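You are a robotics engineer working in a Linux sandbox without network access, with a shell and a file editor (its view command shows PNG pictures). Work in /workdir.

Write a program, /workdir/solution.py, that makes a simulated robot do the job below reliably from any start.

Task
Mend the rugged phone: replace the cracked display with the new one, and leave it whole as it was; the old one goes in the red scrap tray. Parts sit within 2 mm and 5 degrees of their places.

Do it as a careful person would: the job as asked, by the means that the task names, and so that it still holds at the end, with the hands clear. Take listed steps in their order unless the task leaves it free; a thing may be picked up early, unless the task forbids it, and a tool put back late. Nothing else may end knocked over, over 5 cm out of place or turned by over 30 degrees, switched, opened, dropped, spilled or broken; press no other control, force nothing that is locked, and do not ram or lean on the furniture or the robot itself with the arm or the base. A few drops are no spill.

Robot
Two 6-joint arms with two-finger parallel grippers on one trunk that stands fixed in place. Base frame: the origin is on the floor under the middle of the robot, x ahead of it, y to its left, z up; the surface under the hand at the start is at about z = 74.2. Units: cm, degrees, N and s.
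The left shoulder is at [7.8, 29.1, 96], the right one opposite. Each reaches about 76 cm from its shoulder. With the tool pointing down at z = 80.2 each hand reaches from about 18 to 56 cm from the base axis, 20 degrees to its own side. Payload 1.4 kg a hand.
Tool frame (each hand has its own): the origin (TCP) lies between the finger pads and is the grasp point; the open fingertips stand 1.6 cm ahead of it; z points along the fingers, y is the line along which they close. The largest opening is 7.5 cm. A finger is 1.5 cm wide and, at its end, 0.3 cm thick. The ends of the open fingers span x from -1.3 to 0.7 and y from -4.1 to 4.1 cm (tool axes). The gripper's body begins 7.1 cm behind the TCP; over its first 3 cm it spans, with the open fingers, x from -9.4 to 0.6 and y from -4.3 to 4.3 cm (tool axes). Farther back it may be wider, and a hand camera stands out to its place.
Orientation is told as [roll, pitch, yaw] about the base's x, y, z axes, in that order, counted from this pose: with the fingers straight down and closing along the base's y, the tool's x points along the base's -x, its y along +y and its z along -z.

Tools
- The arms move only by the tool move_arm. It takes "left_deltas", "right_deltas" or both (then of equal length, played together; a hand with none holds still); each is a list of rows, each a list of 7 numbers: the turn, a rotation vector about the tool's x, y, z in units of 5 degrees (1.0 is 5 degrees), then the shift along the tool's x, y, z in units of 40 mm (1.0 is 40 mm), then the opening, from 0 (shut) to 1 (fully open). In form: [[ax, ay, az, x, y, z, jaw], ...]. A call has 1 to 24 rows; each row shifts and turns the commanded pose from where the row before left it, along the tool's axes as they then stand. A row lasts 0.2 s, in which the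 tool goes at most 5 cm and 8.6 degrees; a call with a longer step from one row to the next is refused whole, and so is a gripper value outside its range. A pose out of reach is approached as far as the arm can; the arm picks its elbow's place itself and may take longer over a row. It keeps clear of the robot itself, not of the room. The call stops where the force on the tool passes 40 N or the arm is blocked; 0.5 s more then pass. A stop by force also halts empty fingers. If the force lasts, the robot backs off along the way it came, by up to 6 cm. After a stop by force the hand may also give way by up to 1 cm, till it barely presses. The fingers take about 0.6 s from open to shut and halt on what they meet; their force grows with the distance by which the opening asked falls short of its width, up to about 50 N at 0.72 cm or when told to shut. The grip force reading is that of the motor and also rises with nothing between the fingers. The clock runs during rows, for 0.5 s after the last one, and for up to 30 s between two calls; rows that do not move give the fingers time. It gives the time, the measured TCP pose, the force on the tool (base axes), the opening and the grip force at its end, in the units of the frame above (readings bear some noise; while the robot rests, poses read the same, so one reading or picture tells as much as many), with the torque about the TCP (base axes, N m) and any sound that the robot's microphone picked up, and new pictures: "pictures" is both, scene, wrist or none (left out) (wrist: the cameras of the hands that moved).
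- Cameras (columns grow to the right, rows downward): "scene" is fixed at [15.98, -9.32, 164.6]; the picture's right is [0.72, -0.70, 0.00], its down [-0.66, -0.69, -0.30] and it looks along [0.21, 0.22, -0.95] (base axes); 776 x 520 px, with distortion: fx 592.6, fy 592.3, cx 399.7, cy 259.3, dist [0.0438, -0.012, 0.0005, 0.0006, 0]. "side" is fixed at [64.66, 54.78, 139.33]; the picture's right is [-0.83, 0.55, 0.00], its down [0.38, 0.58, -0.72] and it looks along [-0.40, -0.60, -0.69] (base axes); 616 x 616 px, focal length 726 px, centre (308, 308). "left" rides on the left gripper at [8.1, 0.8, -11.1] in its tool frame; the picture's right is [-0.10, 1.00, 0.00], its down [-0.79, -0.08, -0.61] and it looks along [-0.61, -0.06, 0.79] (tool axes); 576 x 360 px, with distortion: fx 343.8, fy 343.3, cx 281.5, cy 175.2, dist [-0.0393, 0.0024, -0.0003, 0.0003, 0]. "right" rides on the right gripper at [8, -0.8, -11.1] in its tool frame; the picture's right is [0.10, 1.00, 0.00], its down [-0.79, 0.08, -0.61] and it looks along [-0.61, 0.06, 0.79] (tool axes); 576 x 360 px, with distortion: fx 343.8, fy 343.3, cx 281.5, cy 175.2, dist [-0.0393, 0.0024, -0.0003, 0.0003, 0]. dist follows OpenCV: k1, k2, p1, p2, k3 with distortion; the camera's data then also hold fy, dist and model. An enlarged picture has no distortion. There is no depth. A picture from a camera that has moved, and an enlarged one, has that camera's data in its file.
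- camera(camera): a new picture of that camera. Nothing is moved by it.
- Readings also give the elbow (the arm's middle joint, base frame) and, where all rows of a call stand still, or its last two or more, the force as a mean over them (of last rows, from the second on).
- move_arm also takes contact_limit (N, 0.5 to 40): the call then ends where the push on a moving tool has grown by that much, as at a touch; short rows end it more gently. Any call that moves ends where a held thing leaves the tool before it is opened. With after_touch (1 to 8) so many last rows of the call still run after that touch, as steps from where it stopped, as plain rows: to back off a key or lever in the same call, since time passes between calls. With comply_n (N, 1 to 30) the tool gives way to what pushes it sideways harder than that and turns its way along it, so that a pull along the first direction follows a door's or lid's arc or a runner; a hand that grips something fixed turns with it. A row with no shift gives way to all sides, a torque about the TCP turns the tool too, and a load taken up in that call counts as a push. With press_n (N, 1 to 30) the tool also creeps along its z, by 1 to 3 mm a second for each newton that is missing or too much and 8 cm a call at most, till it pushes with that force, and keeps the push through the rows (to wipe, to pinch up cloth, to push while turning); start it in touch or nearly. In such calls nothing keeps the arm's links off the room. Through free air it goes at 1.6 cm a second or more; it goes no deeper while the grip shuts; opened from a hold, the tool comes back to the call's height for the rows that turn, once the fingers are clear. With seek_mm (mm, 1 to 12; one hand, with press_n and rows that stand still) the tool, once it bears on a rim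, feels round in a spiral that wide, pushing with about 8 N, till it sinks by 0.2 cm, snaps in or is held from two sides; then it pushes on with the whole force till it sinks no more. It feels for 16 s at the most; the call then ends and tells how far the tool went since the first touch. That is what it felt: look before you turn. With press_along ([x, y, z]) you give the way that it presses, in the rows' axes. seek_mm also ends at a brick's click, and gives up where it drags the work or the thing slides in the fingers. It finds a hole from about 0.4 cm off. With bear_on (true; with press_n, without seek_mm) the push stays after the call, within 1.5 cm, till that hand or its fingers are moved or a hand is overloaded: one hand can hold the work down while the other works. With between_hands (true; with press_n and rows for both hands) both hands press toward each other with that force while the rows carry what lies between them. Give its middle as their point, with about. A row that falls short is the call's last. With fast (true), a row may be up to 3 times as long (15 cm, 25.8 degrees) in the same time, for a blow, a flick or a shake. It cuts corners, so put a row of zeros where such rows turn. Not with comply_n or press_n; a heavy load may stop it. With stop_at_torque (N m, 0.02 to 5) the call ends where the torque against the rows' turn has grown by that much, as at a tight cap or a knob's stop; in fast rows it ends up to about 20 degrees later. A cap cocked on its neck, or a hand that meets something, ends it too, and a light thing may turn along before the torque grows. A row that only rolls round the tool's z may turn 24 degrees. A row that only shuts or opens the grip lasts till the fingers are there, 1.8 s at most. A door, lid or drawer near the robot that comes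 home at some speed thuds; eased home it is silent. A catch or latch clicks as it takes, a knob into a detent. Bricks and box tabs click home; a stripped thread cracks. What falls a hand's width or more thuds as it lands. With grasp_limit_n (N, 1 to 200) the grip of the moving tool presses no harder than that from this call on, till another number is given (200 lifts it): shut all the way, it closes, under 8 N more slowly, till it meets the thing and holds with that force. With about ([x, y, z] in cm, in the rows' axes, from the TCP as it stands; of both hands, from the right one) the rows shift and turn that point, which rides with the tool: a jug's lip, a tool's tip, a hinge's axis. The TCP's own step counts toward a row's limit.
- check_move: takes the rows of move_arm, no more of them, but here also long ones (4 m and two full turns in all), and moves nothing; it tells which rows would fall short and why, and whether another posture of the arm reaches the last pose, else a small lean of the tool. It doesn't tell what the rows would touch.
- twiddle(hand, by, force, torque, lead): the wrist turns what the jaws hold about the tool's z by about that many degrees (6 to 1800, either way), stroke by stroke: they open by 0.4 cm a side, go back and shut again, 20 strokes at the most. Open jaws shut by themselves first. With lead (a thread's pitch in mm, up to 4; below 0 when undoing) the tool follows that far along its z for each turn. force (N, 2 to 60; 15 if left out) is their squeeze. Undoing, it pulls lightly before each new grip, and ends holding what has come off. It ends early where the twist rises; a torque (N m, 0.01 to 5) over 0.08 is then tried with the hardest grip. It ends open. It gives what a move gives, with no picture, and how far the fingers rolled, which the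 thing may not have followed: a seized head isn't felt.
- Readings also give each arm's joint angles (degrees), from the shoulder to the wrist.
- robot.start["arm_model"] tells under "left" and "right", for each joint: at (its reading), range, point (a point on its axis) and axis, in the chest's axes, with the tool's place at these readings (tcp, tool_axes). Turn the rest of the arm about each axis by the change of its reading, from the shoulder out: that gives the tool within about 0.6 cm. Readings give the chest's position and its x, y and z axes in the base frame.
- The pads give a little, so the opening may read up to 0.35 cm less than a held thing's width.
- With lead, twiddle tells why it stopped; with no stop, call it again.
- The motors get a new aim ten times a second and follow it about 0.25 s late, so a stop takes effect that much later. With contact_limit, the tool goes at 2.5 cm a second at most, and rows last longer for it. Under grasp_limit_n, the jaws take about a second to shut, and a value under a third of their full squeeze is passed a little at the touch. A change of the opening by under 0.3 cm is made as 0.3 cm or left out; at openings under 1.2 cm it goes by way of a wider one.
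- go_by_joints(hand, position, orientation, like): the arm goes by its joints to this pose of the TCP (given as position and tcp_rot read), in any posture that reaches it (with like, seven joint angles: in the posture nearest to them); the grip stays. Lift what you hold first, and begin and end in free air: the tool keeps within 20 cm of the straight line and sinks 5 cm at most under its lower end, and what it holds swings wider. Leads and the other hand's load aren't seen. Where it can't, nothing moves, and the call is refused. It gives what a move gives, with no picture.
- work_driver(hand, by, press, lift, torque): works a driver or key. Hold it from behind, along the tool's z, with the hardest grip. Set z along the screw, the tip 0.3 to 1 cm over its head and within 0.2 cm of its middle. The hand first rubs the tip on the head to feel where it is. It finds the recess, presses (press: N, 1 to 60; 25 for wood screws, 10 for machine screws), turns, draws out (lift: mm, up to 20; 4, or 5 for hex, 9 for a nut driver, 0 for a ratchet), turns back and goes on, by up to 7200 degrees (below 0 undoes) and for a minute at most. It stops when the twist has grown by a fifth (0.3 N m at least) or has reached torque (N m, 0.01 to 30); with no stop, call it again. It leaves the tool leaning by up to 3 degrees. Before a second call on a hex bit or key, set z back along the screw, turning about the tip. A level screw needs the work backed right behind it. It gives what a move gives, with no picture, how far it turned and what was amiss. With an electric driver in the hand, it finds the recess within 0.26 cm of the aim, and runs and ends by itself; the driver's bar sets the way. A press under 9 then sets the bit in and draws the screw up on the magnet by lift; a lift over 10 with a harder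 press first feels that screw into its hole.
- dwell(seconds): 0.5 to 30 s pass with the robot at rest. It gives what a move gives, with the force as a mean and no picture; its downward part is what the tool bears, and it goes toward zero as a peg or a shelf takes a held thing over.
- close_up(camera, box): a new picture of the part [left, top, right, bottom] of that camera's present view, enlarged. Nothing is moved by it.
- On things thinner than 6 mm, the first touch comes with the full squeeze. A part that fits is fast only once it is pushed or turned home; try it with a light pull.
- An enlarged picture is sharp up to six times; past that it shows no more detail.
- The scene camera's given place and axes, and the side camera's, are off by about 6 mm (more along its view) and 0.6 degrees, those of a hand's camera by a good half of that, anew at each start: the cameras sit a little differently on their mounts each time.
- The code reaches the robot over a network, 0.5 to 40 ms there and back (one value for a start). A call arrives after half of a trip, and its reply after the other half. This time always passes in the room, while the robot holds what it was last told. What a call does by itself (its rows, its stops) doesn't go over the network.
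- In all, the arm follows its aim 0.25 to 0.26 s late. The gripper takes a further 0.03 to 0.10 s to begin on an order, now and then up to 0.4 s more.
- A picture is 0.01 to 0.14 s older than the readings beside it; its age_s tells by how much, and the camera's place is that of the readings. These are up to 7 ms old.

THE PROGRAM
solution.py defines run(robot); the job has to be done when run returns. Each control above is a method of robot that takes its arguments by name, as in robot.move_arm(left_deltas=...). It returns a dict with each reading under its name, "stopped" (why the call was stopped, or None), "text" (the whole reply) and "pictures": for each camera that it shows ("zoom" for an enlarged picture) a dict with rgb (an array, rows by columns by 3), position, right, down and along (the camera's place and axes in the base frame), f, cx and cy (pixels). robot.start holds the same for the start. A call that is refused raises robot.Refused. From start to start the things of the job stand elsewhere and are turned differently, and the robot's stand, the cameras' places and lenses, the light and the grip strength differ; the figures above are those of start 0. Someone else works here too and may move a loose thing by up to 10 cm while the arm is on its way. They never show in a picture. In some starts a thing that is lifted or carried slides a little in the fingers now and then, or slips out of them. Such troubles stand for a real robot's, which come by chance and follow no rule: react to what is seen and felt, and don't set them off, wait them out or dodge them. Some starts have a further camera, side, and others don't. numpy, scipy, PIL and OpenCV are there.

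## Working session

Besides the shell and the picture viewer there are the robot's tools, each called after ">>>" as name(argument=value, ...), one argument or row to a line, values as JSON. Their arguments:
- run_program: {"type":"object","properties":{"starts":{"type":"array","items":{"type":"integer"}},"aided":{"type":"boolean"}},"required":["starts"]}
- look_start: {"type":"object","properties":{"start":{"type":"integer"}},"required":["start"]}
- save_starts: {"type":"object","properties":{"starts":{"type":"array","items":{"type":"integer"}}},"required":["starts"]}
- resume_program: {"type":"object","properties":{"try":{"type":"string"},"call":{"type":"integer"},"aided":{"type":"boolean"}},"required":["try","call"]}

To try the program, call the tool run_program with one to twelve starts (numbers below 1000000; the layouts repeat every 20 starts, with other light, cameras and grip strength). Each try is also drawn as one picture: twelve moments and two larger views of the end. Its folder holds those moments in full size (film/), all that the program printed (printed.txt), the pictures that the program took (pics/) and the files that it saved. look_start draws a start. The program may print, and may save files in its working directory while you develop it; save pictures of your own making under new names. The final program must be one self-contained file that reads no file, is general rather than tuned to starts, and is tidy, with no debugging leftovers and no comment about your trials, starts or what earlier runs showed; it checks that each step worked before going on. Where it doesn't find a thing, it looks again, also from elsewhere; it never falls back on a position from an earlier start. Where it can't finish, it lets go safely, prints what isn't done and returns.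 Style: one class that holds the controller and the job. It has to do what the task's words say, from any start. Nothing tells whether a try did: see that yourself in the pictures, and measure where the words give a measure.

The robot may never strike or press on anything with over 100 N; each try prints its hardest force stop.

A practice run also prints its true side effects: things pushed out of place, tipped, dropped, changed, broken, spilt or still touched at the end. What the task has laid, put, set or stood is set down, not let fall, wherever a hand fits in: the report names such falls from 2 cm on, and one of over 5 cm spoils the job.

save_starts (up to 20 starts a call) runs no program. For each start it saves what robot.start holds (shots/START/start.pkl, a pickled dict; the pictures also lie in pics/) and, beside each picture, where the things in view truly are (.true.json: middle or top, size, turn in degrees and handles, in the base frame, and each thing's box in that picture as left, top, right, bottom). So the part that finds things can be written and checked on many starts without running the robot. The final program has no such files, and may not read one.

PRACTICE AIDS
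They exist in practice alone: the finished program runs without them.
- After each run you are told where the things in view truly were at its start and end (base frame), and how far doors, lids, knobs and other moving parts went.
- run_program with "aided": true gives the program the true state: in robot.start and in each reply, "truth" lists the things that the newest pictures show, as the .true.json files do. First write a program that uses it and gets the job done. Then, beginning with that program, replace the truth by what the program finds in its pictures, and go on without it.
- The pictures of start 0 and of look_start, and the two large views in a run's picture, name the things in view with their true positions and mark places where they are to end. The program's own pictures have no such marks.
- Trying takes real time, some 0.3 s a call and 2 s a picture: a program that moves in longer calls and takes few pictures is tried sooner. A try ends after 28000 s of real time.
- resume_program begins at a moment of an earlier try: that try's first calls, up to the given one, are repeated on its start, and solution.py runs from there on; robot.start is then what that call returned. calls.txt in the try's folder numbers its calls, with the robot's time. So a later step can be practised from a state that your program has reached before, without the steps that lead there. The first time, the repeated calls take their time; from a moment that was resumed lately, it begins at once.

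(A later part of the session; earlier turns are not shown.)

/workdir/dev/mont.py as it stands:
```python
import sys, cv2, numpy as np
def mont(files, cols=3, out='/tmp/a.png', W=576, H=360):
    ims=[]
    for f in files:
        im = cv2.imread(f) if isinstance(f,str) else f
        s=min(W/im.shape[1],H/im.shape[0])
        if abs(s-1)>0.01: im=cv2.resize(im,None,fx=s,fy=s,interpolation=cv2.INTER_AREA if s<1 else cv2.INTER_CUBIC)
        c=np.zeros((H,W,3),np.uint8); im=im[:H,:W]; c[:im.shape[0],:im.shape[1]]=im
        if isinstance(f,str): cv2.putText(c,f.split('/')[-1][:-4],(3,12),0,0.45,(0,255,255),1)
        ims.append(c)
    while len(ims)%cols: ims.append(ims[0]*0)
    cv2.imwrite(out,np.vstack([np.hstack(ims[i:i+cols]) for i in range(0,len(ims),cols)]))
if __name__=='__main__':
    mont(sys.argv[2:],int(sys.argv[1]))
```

>>> run_program(
  starts=[138,137,146,141],
  aided=true,
)

```text
start 138: the program ran to its end; ended at 2914 s after 2148 calls; force stops 0; side effects: none; picture: runs/069_start138/film.png
truly, at the start (base frame, cm): rugged phone body middle [38.0, 4.5, 76.3], turned -90.0 degrees; new display middle [27.8, 15.9, 75.5], turned -53.0 degrees; phone bezel middle [38.0, 4.5, 77.0], turned -90.0 degrees; orange bumper middle [44.6, 4.5, 77.1], turned -90.0 degrees; grey bumper middle [31.4, 4.5, 77.1], turned -90.0 degrees; cracked display middle [38.0, 4.5, 76.8], turned -90.0 degrees; scrap top [38.0, -18.0, 74.6], turned -90.0 degrees; red scrap tray middle [38.0, -18.0, 75.4], turned -90.0 degrees; screen rest middle [27.8, 15.9, 74.7], turned -56.0 degrees; purple cloth middle [36.8, -43.2, 75.5], its own corners [[40.0, -36.5, 74.2], [33.7, -41.9, 74.1], [31.2, -53.6, 74.1], [47.6, -42.1, 74.1]], 25% lying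 open; leaflet middle [59.9, 3.2, 87.5], turned -88.0 degrees
truly, at the end (base frame, cm): rugged phone body middle [38.0, 4.5, 76.3], turned -90.0 degrees; new display middle [38.0, 4.5, 76.8], turned -90.0 degrees; display bracket middle [41.3, 34.7, 74.4], turned -69.0 degrees; phone bezel middle [38.0, 4.5, 76.9], turned -89.0 degrees; orange bumper middle [44.6, 4.6, 77.1], turned -89.0 degrees; grey bumper middle [16.4, 41.1, 74.7], turned -71.0 degrees; cracked display middle [38.0, -17.2, 74.8], turned -86.0 degrees; scrap top [37.6, -16.9, 74.6], turned -85.0 degrees; purple cloth middle [36.8, -43.2, 75.5], its own corners [[40.0, -36.5, 74.2], [33.7, -41.9, 74.1], [31.2, -53.6, 74.1], [47.6, -42.1, 74.1]], 25% lying open; screen rest middle [27.8, 15.9, 74.7], turned -56.0 degrees; red scrap tray middle [37.6, -16.9, 75.4], turned -85.0 degrees
0 ok ; 6 ok ; 10 right ok ; 16 left ok ; 23 ok ; 29 grey bumper ok ; 80 orange bumper ok ; 135 bezel ok ; 195 near bracket ok ; 217 far bracket ok ; 241 cracked display ok ; 276 new display ok ; Trouble: the far bracket was not where it had been.
Trouble: the far bracket is nowhere to be seen.
Trouble: the far bracket was not where it had been.
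Trouble: the far bracket is nowhere to be seen.
Trouble: the far bracket was not where it had been.
314 far bracket ok 5; Trouble: the near bracket was not where it had been.
Trouble: the near bracket is nowhere to be seen.
Trouble: the near bracket is nowhere to be seen.
Trouble: the near bracket was not where it had been.
Trouble: the near bracket was not where it had been.
Trouble: the near bracket was not where it had been.
Trouble: the near bracket was not where it had been.
Trouble: stopped in row 9 (left hand): the held thing left the tool; the commanded pose is now the measured one.
716 near bracket ok 8; 1395 bezel ok ; Trouble: the orange bumper was not where it had been.
1453 orange bumper ok 1; Trouble: the grey bumper was not where it had been.
Trouble: the grey bumper is nowhere to be seen.
Trouble: the grey bumper is nowhere to be seen.
Trouble: the grey bumper is nowhere to be seen.
Trouble: the grey bumper is nowhere to be seen.
Trouble: the grey bumper is nowhere to be seen.
Trouble: the grey bumper is nowhere to be seen.
Trouble: the grey bumper is nowhere to be seen.
Trouble: the grey bumper is nowhere to be seen.
1547 grey bumper FAILED 8; 2144 ok ; Not done: fit the grey bumper.
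calls 2148 t 2914.0

start 137: the program ran to its end; ended at 1842 s after 1174 calls; force stops 0; side effects: none; picture: runs/069_start137/film.png
truly, at the start (base frame, cm): rugged phone body middle [43.0, 9.5, 76.3], turned -90.0 degrees; new display middle [44.5, 28.4, 75.5], turned -79.0 degrees; phone bezel middle [43.0, 9.5, 77.0], turned -90.0 degrees; orange bumper middle [49.6, 9.5, 77.1], turned -90.0 degrees; grey bumper middle [36.3, 9.5, 77.1], turned -90.0 degrees; cracked display middle [43.0, 9.5, 76.8], turned -90.0 degrees; scrap top [43.0, -13.0, 74.6], turned -90.0 degrees; screen rest middle [44.5, 28.4, 74.7], turned -82.0 degrees; red scrap tray middle [43.0, -13.0, 75.4], turned -90.0 degrees; leaflet middle [69.3, 16.1, 87.5], turned -90.0 degrees; purple cloth middle [41.8, -38.2, 75.5], its own corners [[45.0, -31.5, 74.2], [38.8, -36.9, 74.1], [36.2, -48.6, 74.1], [52.6, -37.1, 74.1]], 25% lying open
truly, at the end (base frame, cm): rugged phone body middle [43.0, 9.5, 76.3], turned -90.0 degrees; new display middle [43.0, 9.5, 76.8], turned -90.0 degrees; display bracket middle [48.9, 9.5, 76.9], turned -91.0 degrees; display bracket middle [40.3, 49.2, 74.2], turned -104.0 degrees; phone bezel middle [41.0, 0.1, 74.5], turned -90.0 degrees; orange bumper middle [47.9, 41.4, 74.9], turned -109.0 degrees; grey bumper middle [24.6, 40.1, 75.0], turned 95.0 degrees; cracked display middle [43.7, -13.3, 74.8], turned -91.0 degrees; scrap top [43.6, -12.8, 74.6], turned -91.0 degrees; purple cloth middle [41.8, -38.2, 75.5], its own corners [[45.0, -31.5, 74.2], [38.8, -36.9, 74.1], [36.2, -48.6, 74.1], [52.6, -37.1, 74.1]], 25% lying open; screen rest middle [44.5, 28.4, 74.7], turned -82.0 degrees; red scrap tray middle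 [43.6, -12.8, 75.4], turned -91.0 degrees
0 ok ; 6 ok ; 10 right ok ; 16 left ok ; 23 ok ; 29 grey bumper ok ; 72 orange bumper ok ; 129 bezel ok ; 185 near bracket ok ; 207 far bracket ok ; 234 cracked display ok ; 268 new display ok ; Trouble: the far bracket was not where it had been.
Trouble: the far bracket is nowhere to be seen.
Trouble: the far bracket was not where it had been.
Trouble: the far bracket was not where it had been.
317 far bracket ok 4; Trouble: the near bracket was not where it had been.
Trouble: stopped in row 4 (left hand): the held thing left the tool; the commanded pose is now the measured one.
Trouble: the near bracket is nowhere to be seen.
Trouble: the left arm cannot reach that far.
Trouble: the near bracket was not where it had been.
Trouble: the near bracket was not where it had been.
Trouble: the near bracket is nowhere to be seen.
Trouble: the near bracket is nowhere to be seen.
Trouble: the near bracket was not where it had been.
563 near bracket FAILED 8; 1169 ok ; Not done: fit the near bracket, fit the bezel, fit the orange bumper, fit the grey bumper.
calls 1174 t 1842.1

start 146: the program ran to its end; ended at 763 s after 497 calls; force stops 0; side effects: rp grey on the floor; picture: runs/069_start146/film.png
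truly, at the start (base frame, cm): rugged phone body middle [38.0, 9.5, 76.3], turned -90.0 degrees; new display middle [26.9, 19.9, 75.5], turned -70.0 degrees; phone bezel middle [38.0, 9.5, 77.0], turned -90.0 degrees; orange bumper middle [44.6, 9.5, 77.1], turned -90.0 degrees; grey bumper middle [31.3, 9.5, 77.1], turned -90.0 degrees; cracked display middle [38.0, 9.5, 76.8], turned -90.0 degrees; scrap top [38.0, -13.0, 74.6], turned -90.0 degrees; screen rest middle [26.9, 19.9, 74.7], turned -73.0 degrees; red scrap tray middle [38.0, -13.0, 75.4], turned -90.0 degrees; leaflet middle [63.8, 4.9, 87.5], turned -89.0 degrees; purple cloth middle [36.8, -38.2, 75.5], its own corners [[40.0, -31.5, 74.2], [33.8, -36.9, 74.1], [31.2, -48.6, 74.1], [47.6, -37.1, 74.1]], 25% lying open
truly, at the end (base frame, cm): rugged phone body middle [38.0, 9.6, 76.3], turned -90.0 degrees; new display middle [38.0, 9.5, 76.8], turned -90.0 degrees; display bracket middle [41.9, 41.1, 74.3], turned -69.0 degrees; display bracket middle [35.9, 44.3, 74.2], turned -104.0 degrees; phone bezel middle [30.6, -0.6, 74.5], turned -90.0 degrees; orange bumper middle [47.7, 42.5, 74.8], turned -109.0 degrees; grey bumper middle [-66.4, -13.9, 0.7], turned 113.0 degrees; cracked display middle [37.9, -13.1, 74.8], turned -90.0 degrees; scrap top [38.0, -13.0, 74.6], turned -90.0 degrees; purple cloth middle [36.8, -38.2, 75.5], its own corners [[40.0, -31.5, 74.2], [33.8, -36.9, 74.1], [31.2, -48.6, 74.1], [47.6, -37.1, 74.1]], 25% lying open; screen rest middle [26.9, 19.9, 74.7], turned -73.0 degrees; red scrap tray middle [38.0, -13.0, 75.4], turned -90.0 degrees
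0 ok ; 6 ok ; 10 right ok ; 16 left ok ; 23 ok ; 33 grey bumper ok ; 83 orange bumper ok ; 136 bezel ok ; 194 near bracket ok ; 218 far bracket ok ; 237 cracked display ok ; 271 new display ok ; Trouble: the far bracket was not where it had been.
Trouble: the far bracket was not where it had been.
Trouble: the far bracket was not where it had been.
Trouble: the far bracket was not where it had been.
Trouble: the far bracket was not where it had been.
Trouble: the far bracket was not where it had been.
Trouble: the far bracket was not where it had been.
Trouble: the far bracket was not where it had been.
Trouble: the far bracket was not where it had been.
313 far bracket FAILED 8; 492 ok ; Not done: fit the far bracket, fit the near bracket, fit the bezel, fit the orange bumper, fit the grey bumper.
calls 497 t 763.0

start 141: the program ran to its end; ended at 1248 s after 774 calls; force stops 0; side effects: rp grey on the floor; picture: runs/069_start141/film.png
truly, at the start (base frame, cm): rugged phone body middle [43.0, -0.5, 76.3], turned -90.0 degrees; new display middle [34.1, 13.3, 75.5], turned -62.0 degrees; phone bezel middle [43.0, -0.5, 77.0], turned -90.0 degrees; orange bumper middle [49.6, -0.5, 77.1], turned -90.0 degrees; grey bumper middle [36.4, -0.5, 77.1], turned -90.0 degrees; cracked display middle [43.0, -0.5, 76.8], turned -90.0 degrees; scrap top [43.0, -23.0, 74.6], turned -90.0 degrees; screen rest middle [34.1, 13.3, 74.7], turned -65.0 degrees; red scrap tray middle [43.0, -23.0, 75.4], turned -90.0 degrees; purple cloth middle [41.8, -48.2, 75.5], its own corners [[45.0, -41.5, 74.2], [38.7, -46.9, 74.1], [36.2, -58.6, 74.1], [52.6, -47.1, 74.1]], 25% lying open; leaflet middle [71.5, 6.6, 87.5], turned -84.0 degrees
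truly, at the end (base frame, cm): rugged phone body middle [43.0, -0.5, 76.3], turned -90.0 degrees; new display middle [43.0, -0.5, 76.8], turned -90.0 degrees; display bracket middle [41.7, 30.1, 74.4], turned -70.0 degrees; display bracket middle [46.9, 40.9, 74.2], turned -114.0 degrees; phone bezel middle [41.9, -10.9, 74.5], turned -90.0 degrees; orange bumper middle [47.8, 31.2, 74.9], turned -110.0 degrees; grey bumper middle [-12.2, 25.8, 0.7], turned -37.0 degrees; cracked display middle [42.7, -23.1, 74.8], turned -90.0 degrees; scrap top [43.0, -23.0, 74.6], turned -90.0 degrees; purple cloth middle [41.8, -48.2, 75.5], its own corners [[45.0, -41.5, 74.2], [38.7, -46.9, 74.1], [36.2, -58.6, 74.1], [52.6, -47.1, 74.1]], 25% lying open; red scrap tray middle [43.0, -23.0, 75.4], turned -90.0 degrees; screen rest middle [34.1, 13.3, 74.7], turned -65.0 degrees
0 ok ; 6 ok ; 10 right ok ; 16 left ok ; 23 ok ; 29 grey bumper ok ; 77 orange bumper ok ; Trouble: a pose was out of reach of the right arm.
Trouble: there is no room for the bezel.
131 bezel ok 2; 244 near bracket ok ; 271 far bracket ok ; 299 cracked display ok ; 333 new display ok ; Trouble: the far bracket was not where it had been.
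Trouble: the far bracket is nowhere to be seen.
Trouble: the fingers did not get hold of the far bracket.
Trouble: the fingers did not get hold of the far bracket.
Trouble: the fingers did not get hold of the far bracket.
Trouble: the fingers did not get hold of the far bracket.
Trouble: the far bracket is nowhere to be seen.
Trouble: the far bracket was not where it had been.
Trouble: the far bracket was not where it had been.
387 far bracket FAILED 8; 769 ok ; Not done: fit the far bracket, fit the near bracket, fit the bezel, fit the orange bumper, fit the grey bumper.
calls 774 t 1248.3
```

```bash
cd /workdir; grep -v " see " runs/069_start146/dev.txt | sed -n 12,60p | cut -c1-200; rm -f /tmp/a.png; python3 dev/mont.py 3 $(ls runs/069_start146/v00[6-9]*.png runs/069_start146/v01[0-3]*.png | tail -18)
```

```text
[33] CHECK right hand would fall short: row 2, 3, 4 (row 2: joint 6 at its end (1 is at the shoulder); short by 1.9 cm and 8.0 degrees; no clear posture reaches the last pose from here; it does with t
[33]   plan_pull bezel at 6.0 lean 0 hold 1.1 strength 9.5 q [  54.   43.  124.  -38.   87. -100.] apart 3.2
[33] =====  grey bumper t=32
[38] CHECK right hand would fall short: row 2, 3, 4 (row 2: joint 6 at its end (1 is at the shoulder); short by 5.5 cm and 18.0 degrees; no clear posture reaches the last pose from here)
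[40] CHECK right hand would fall short: row 2, 3, 4 (row 2: joint 6 at its end (1 is at the shoulder); short by 8.5 cm and 33.0 degrees; no clear posture reaches the last pose from here)
[40]   plan_pull grey bumper at -0.3 lean 17 hold 0.0 strength 13.0 q [32. 59. 93. -9. 37. 58.] apart 1.7
[64]   grasp grey bumper w=6.54 lean 17 held [ 0.07  0.    0.04 -0.56  0.21  0.  ]
[70]   hold_down tip [-0.06  0.8   2.85] want [0.   0.58 2.95] F [-1.8, -1.8, 12.3]
[71] HEARD pop
[81] REACH as the arm can: row 1 (row 1: the arm would meet the robot's body; short by 1.0 cm and 1.0 degrees)
right_position: [26.41, -35.94, 94.52]
right_tcp_r
[83] TROUBLE in command a pose was out of reach of the left arm
[83] OFFMAT lay a pose was out of reach of the left arm
[83] OFFMAT grey bumper [30.   45.12 74.1  15.  ]
[83] =====  orange bumper t=129
[89]   plan_pull orange bumper at 0.0 lean 2 hold 3.5 strength 8.5 q [  44.   49.  123.  -50.   65. -100.] apart 2.6
[98] HEARD thud, thud, thud
[99] HEARD thud
[115]   grasp orange bumper w=6.57 lean 2 held [ 0.01  0.   -0.07 -0.14  0.08  0.  ]
[122]   hold_down tip [4.   0.92 2.93] want [3.47 0.49 2.95] F [1.2, 0.5, 6.1]
[123] HEARD pop
[136]   lay orange bumper [ 48.    42.62  74.1  -20.  ] -> [ 47.81  42.73  74.22 -19.13]
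[136] OFFMAT orange bumper [ 48.    42.62  74.1  -20.  ]
[136] =====  bezel t=214
[144] CHECK right hand would fall short: row 2, 3, 4 (row 2: joint 6 at its end (1 is at the shoulder); short by 9.2 cm and 35.0 degrees; no clear posture reaches the last pose from here)
[147] CHECK right hand would fall short: row 2, 3, 4 (row 2: joint 4 at its end (1 is at the shoulder); short by 2.7 cm and 5.0 degrees; no clear posture reaches the last pose from here; it does with 
[148] CHECK right hand would fall short: row 3, 4 (row 3: the arm would meet the other arm; short by 0.6 cm and 0.0 degrees; another posture of the arm reaches the last pose)
[148]   plan_pull bezel at 6.0 lean 0 hold 1.5 strength 9.5 q [  54.   44.  123.  -37.   90. -100.] apart 3.2
[168]   grasp bezel w=5.94 lean 0 held [-0.01  0.   -0.12 -0.12  0.05  0.  ]
[175]   hold_down tip [1.82 1.11 2.95] want [1.44 0.34 2.95] F [0.8, 0.2, 6.6]
[176] HEARD pop
[194]   lay bezel [31.2  -0.8  74.2  -0.59] -> [31.04 -0.6  74.18 -0.65]
[194] =====  near bracket t=310
[209]   grasp near bracket w=4.29 lean 0 held [ 0.08 -0.    0.02 -0.09 -0.16  0.  ]
[218]   lay near bracket [ 36.    44.62  74.1  -15.  ] -> [ 35.83  44.62  74.1  -15.24]
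[218] OFFMAT near bracket [ 36.    44.62  74.1  -15.  ]
[218] =====  far bracket t=338
[229]   grasp far bracket w=4.29 lean 0 held [ 0.07 -0.   -0.07 -0.29 -0.12 -0.  ]
[237]   lose far bracket [41.9  41.14 74.2  20.26]
[237] TROUBLE in expect the far bracket was not where it had been
[237] OFFMAT lay the far bracket was not where it had been
[237] OFFMAT far bracket [42.   41.12 74.1  20.  ]
[237] ===== scrap cracked display t=363
[256]   grasp cracked display w=4.89 lean 10 held [-0.09 -0.   -0.2  -0.15 -0.18  0.  ]
[268]   lay cracked display [ 38.76 -13.03  74.36  -0.86] -> [ 38.52 -13.05  74.56  -0.86]
[271] =====  new display t=406
[285]   grasp new display w=4.89 lean -10 held [-0.06  0.   -0.02  0.07  0.16  0.  ]
[287]   measure_hold new display [-3.02  0.02  1.5 ]
```

View /tmp/a.png

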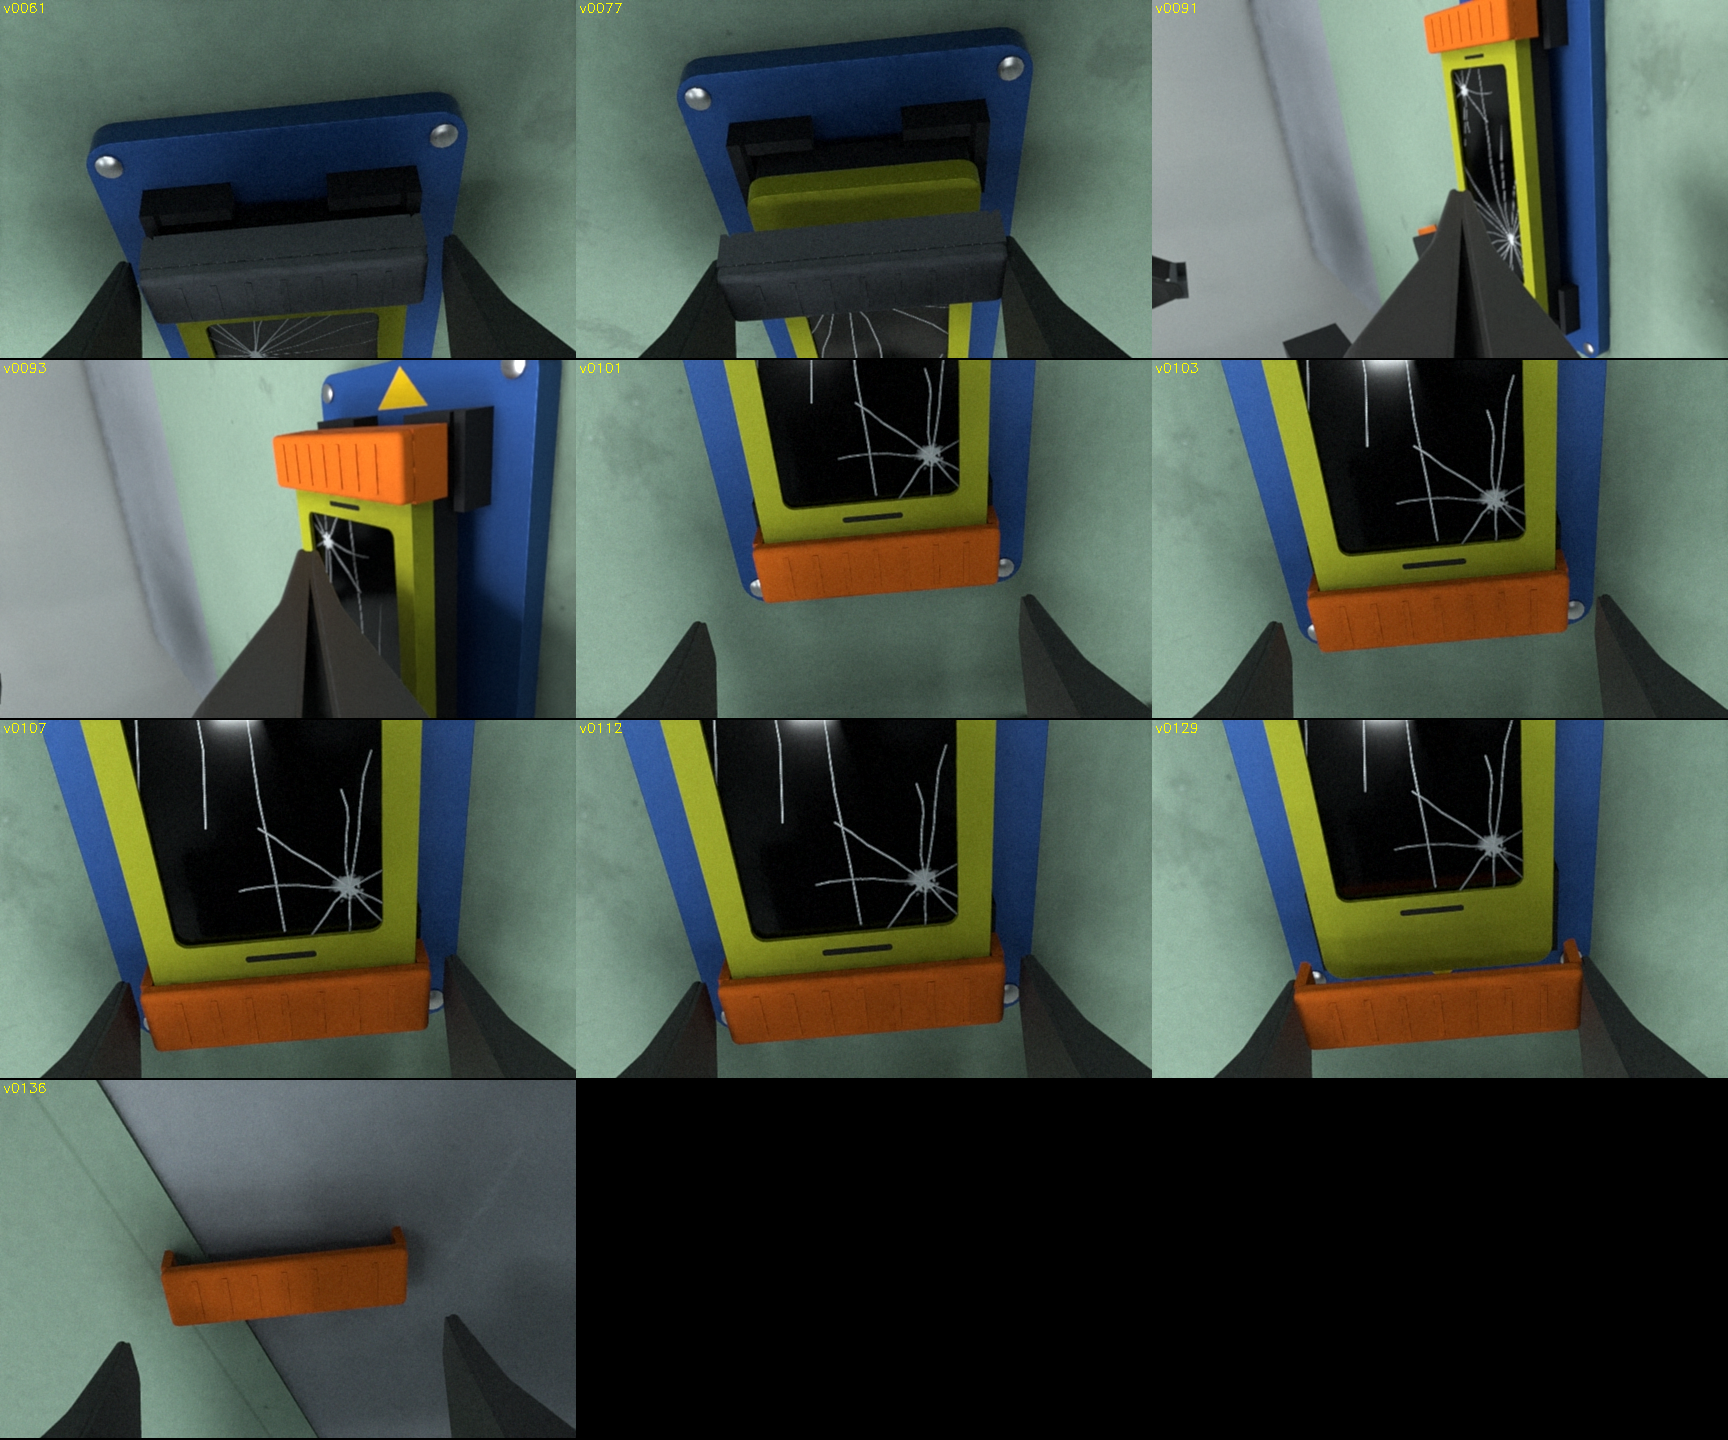

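```bash
cd /workdir; cat runs/069_start146/dev.txt | awk -F'[][]' '$2>=313 && $2<=350' | cut -c1-150 | awk '/ see /{k=$1 $4; if($7>m[k]||!(k in m)){m[k]=$7; l[k]=$0}; if(k!=p&&p!="")print l[p]; p=k; next} {if(p!="")print l[p]; p=""; print}' | head -50; ls runs/069_start146/v03[1-4]*;  ls runs/069_start137/v05[6-9]*
```

```text
[313]    see l fixture s0.8 0.88 slack[-0.11  0.05  0.01  0.01 -0.09 -0.24] new d[-0.02  0.02 -0.    0.   -0.    0.05]
[313]    see l new dis s0 0.77
[313]   sits new display True [ 0.01 -0.01 -0.    0.   -0.    0.09] [] TRUE [38.0, 9.5, 76.8] [76.6, 77.1] t0
[313] =====  far bracket t=441
[318]    see l far bra s2 0.01 far b[ 0.02 -0.1   0.    0.    0.   -0.01]
[318]   lose far bracket [42.   33.12 74.2  -0.  ]
[318] TROUBLE in expect the far bracket was not where it had been
[325]    TRUTH far bracket [41.9, 41.1, 74.3] yaw -69.0 tilt 4
[325]    TRUTH far bracket [35.9, 44.3, 74.2] yaw -104.0 tilt 0
[325]    see s far bra s1.5 0.11 far b[-0.18 -0.03 -0.06  0.51  0.41 -1.52]
[326]    TRUTH far bracket [41.9, 41.1, 74.3] yaw -69.0 tilt 4
[326]    TRUTH far bracket [35.9, 44.3, 74.2] yaw -104.0 tilt 0
[326]    see s far bra s1.5 0.21 far b[ 0.4   0.   -0.01 -0.01  0.1  -0.56]
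[327]    TRUTH far bracket [41.9, 41.1, 74.3] yaw -69.0 tilt 4
[327]    TRUTH far bracket [35.9, 44.3, 74.2] yaw -104.0 tilt 0
[327]    see s far bra s1.5 0.21 far b[ 0.38  0.   -0.01 -0.01  0.1  -0.56]
[328]    TRUTH far bracket [41.9, 41.1, 74.3] yaw -69.0 tilt 4
[328]    TRUTH far bracket [35.9, 44.3, 74.2] yaw -104.0 tilt 0
[328]    see s far bra s1.5 0.21 far b[ 0.27  0.   -0.01 -0.01  0.07 -0.57]
[329]    TRUTH far bracket [41.9, 41.1, 74.3] yaw -69.0 tilt 4
[329]    TRUTH far bracket [35.9, 44.3, 74.2] yaw -104.0 tilt 0

[333]    TRUTH far bracket [41.9, 41.1, 74.3] yaw -69.0 tilt 4
[333]    TRUTH far bracket [35.9, 44.3, 74.2] yaw -104.0 tilt 0
[333]    see l far bra s1.5 0.34 far b[ 0.42 -0.   -0.19  2.12 -1.   -8.91]
[334]    TRUTH far bracket [41.9, 41.1, 74.3] yaw -69.0 tilt 4
[334]    TRUTH far bracket [35.9, 44.3, 74.2] yaw -104.0 tilt 0
[334]    see l far bra s1.5 0.80 far b[  0.36  -0.16  -0.78   5.63 -13.2    0.62]
[338]    TRUTH far bracket [41.9, 41.1, 74.3] yaw -69.0 tilt 4
[338]    TRUTH far bracket [35.9, 44.3, 74.2] yaw -104.0 tilt 0
[338]    see l fixture s2 0.00 slack[0. 0. 0. 0. 0. 0.]
[338]    see l far bra s2 0.69 far b[ 0.24  0.07 -0.15  1.29  1.95 -0.72]
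[338]   inspect far bracket 0.69 [ 35.72  44.56  74.05 -14.47]
[338]   seek far bracket [ 35.72  44.56  74.05 -14.47] tilt [1.28 1.95]
[343]    TRUTH far bracket [41.9, 41.1, 74.3] yaw -69.0 tilt 4
[343]    TRUTH far bracket [35.9, 44.3, 74.2] yaw -104.0 tilt 0
[343]    see l fixture s2 0.00 slack[0. 0. 0. 0. 0. 0.]
[343]    see l far bra s2 0.60 far b[ 0.04 -0.03  0.12 -0.27  1.47 -0.25]
[343]   lose far bracket [ 35.72  44.56  74.2  -14.47]
[343] TROUBLE in expect the far bracket was not where it had been
[350]    TRUTH far bracket [41.9, 41.1, 74.3] yaw -69.0 tilt 4
[350]    TRUTH far bracket [35.9, 44.3, 74.2] yaw -104.0 tilt 0
runs/069_start146/v0310.png
runs/069_start146/v0313.png
runs/069_start146/v0318.png
runs/069_start146/v0324.png
runs/069_start146/v0325.png
runs/069_start146/v0326.png
runs/069_start146/v0327.png
runs/069_start146/v0328.png
runs/069_start146/v0329.png
runs/069_start146/v0332.png
runs/069_start146/v0333.png
runs/069_start146/v0334.png
runs/069_start146/v0338.png
runs/069_start146/v0343.png
runs/069_start146/v0349.png
runs/069_start137/v0562.png
runs/069_start137/v0563.png
runs/069_start137/v0567.png
runs/069_start137/v0573.png
runs/069_start137/v0574.png
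runs/069_start137/v0575.png
runs/069_start137/v0576.png
runs/069_start137/v0577.png
runs/069_start137/v0578.png
runs/069_start137/v0581.png
runs/069_start137/v0582.png
runs/069_start137/v0583.png
runs/069_start137/v0584.png
runs/069_start137/v0585.png
runs/069_start137/v0586.png
runs/069_start137/v0589.png
runs/069_start137/v0590.png
runs/069_start137/v0591.png
runs/069_start137/v0592.png
runs/069_start137/v0593.png
runs/069_start137/v0594.png
runs/069_start137/v0597.png
runs/069_start137/v0598.png
runs/069_start137/v0599.png
```

```bash
cd /workdir; ls; ls runs | tail -20; wc -l dev/p1.py dev/p2.py; cat dev/mk.sh
```

```text
__pycache__
dev
pics
runs
shots
solution.py
start0
066_start128
066_start132
066_start133
067_start128
068_start134
068_start135
068_start136
068_start137
068_start138
068_start139
068_start140
068_start141
068_start142
068_start143
068_start144
068_start145
069_start137
069_start138
069_start141
069_start146
  625 dev/p1.py
 1219 dev/p2.py
 1844 total
#!/bin/bash
# mk.sh [RUN:START CALL first-step-text]
cd /workdir; cat dev/p1.py dev/p2.py dev/harness.py > solution.py
if [ -n "$1" ]; then d=$(printf %03d ${1%:*})_start${1#*:}; ls runs/$d/state$(printf %04d $2).pkl; printf "_run=run\ndef run(robot): _run(robot,'$d/state%04d.pkl','$3')\n" $2 >> solution.py; fi
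python3 -m py_compile solution.py; date
```

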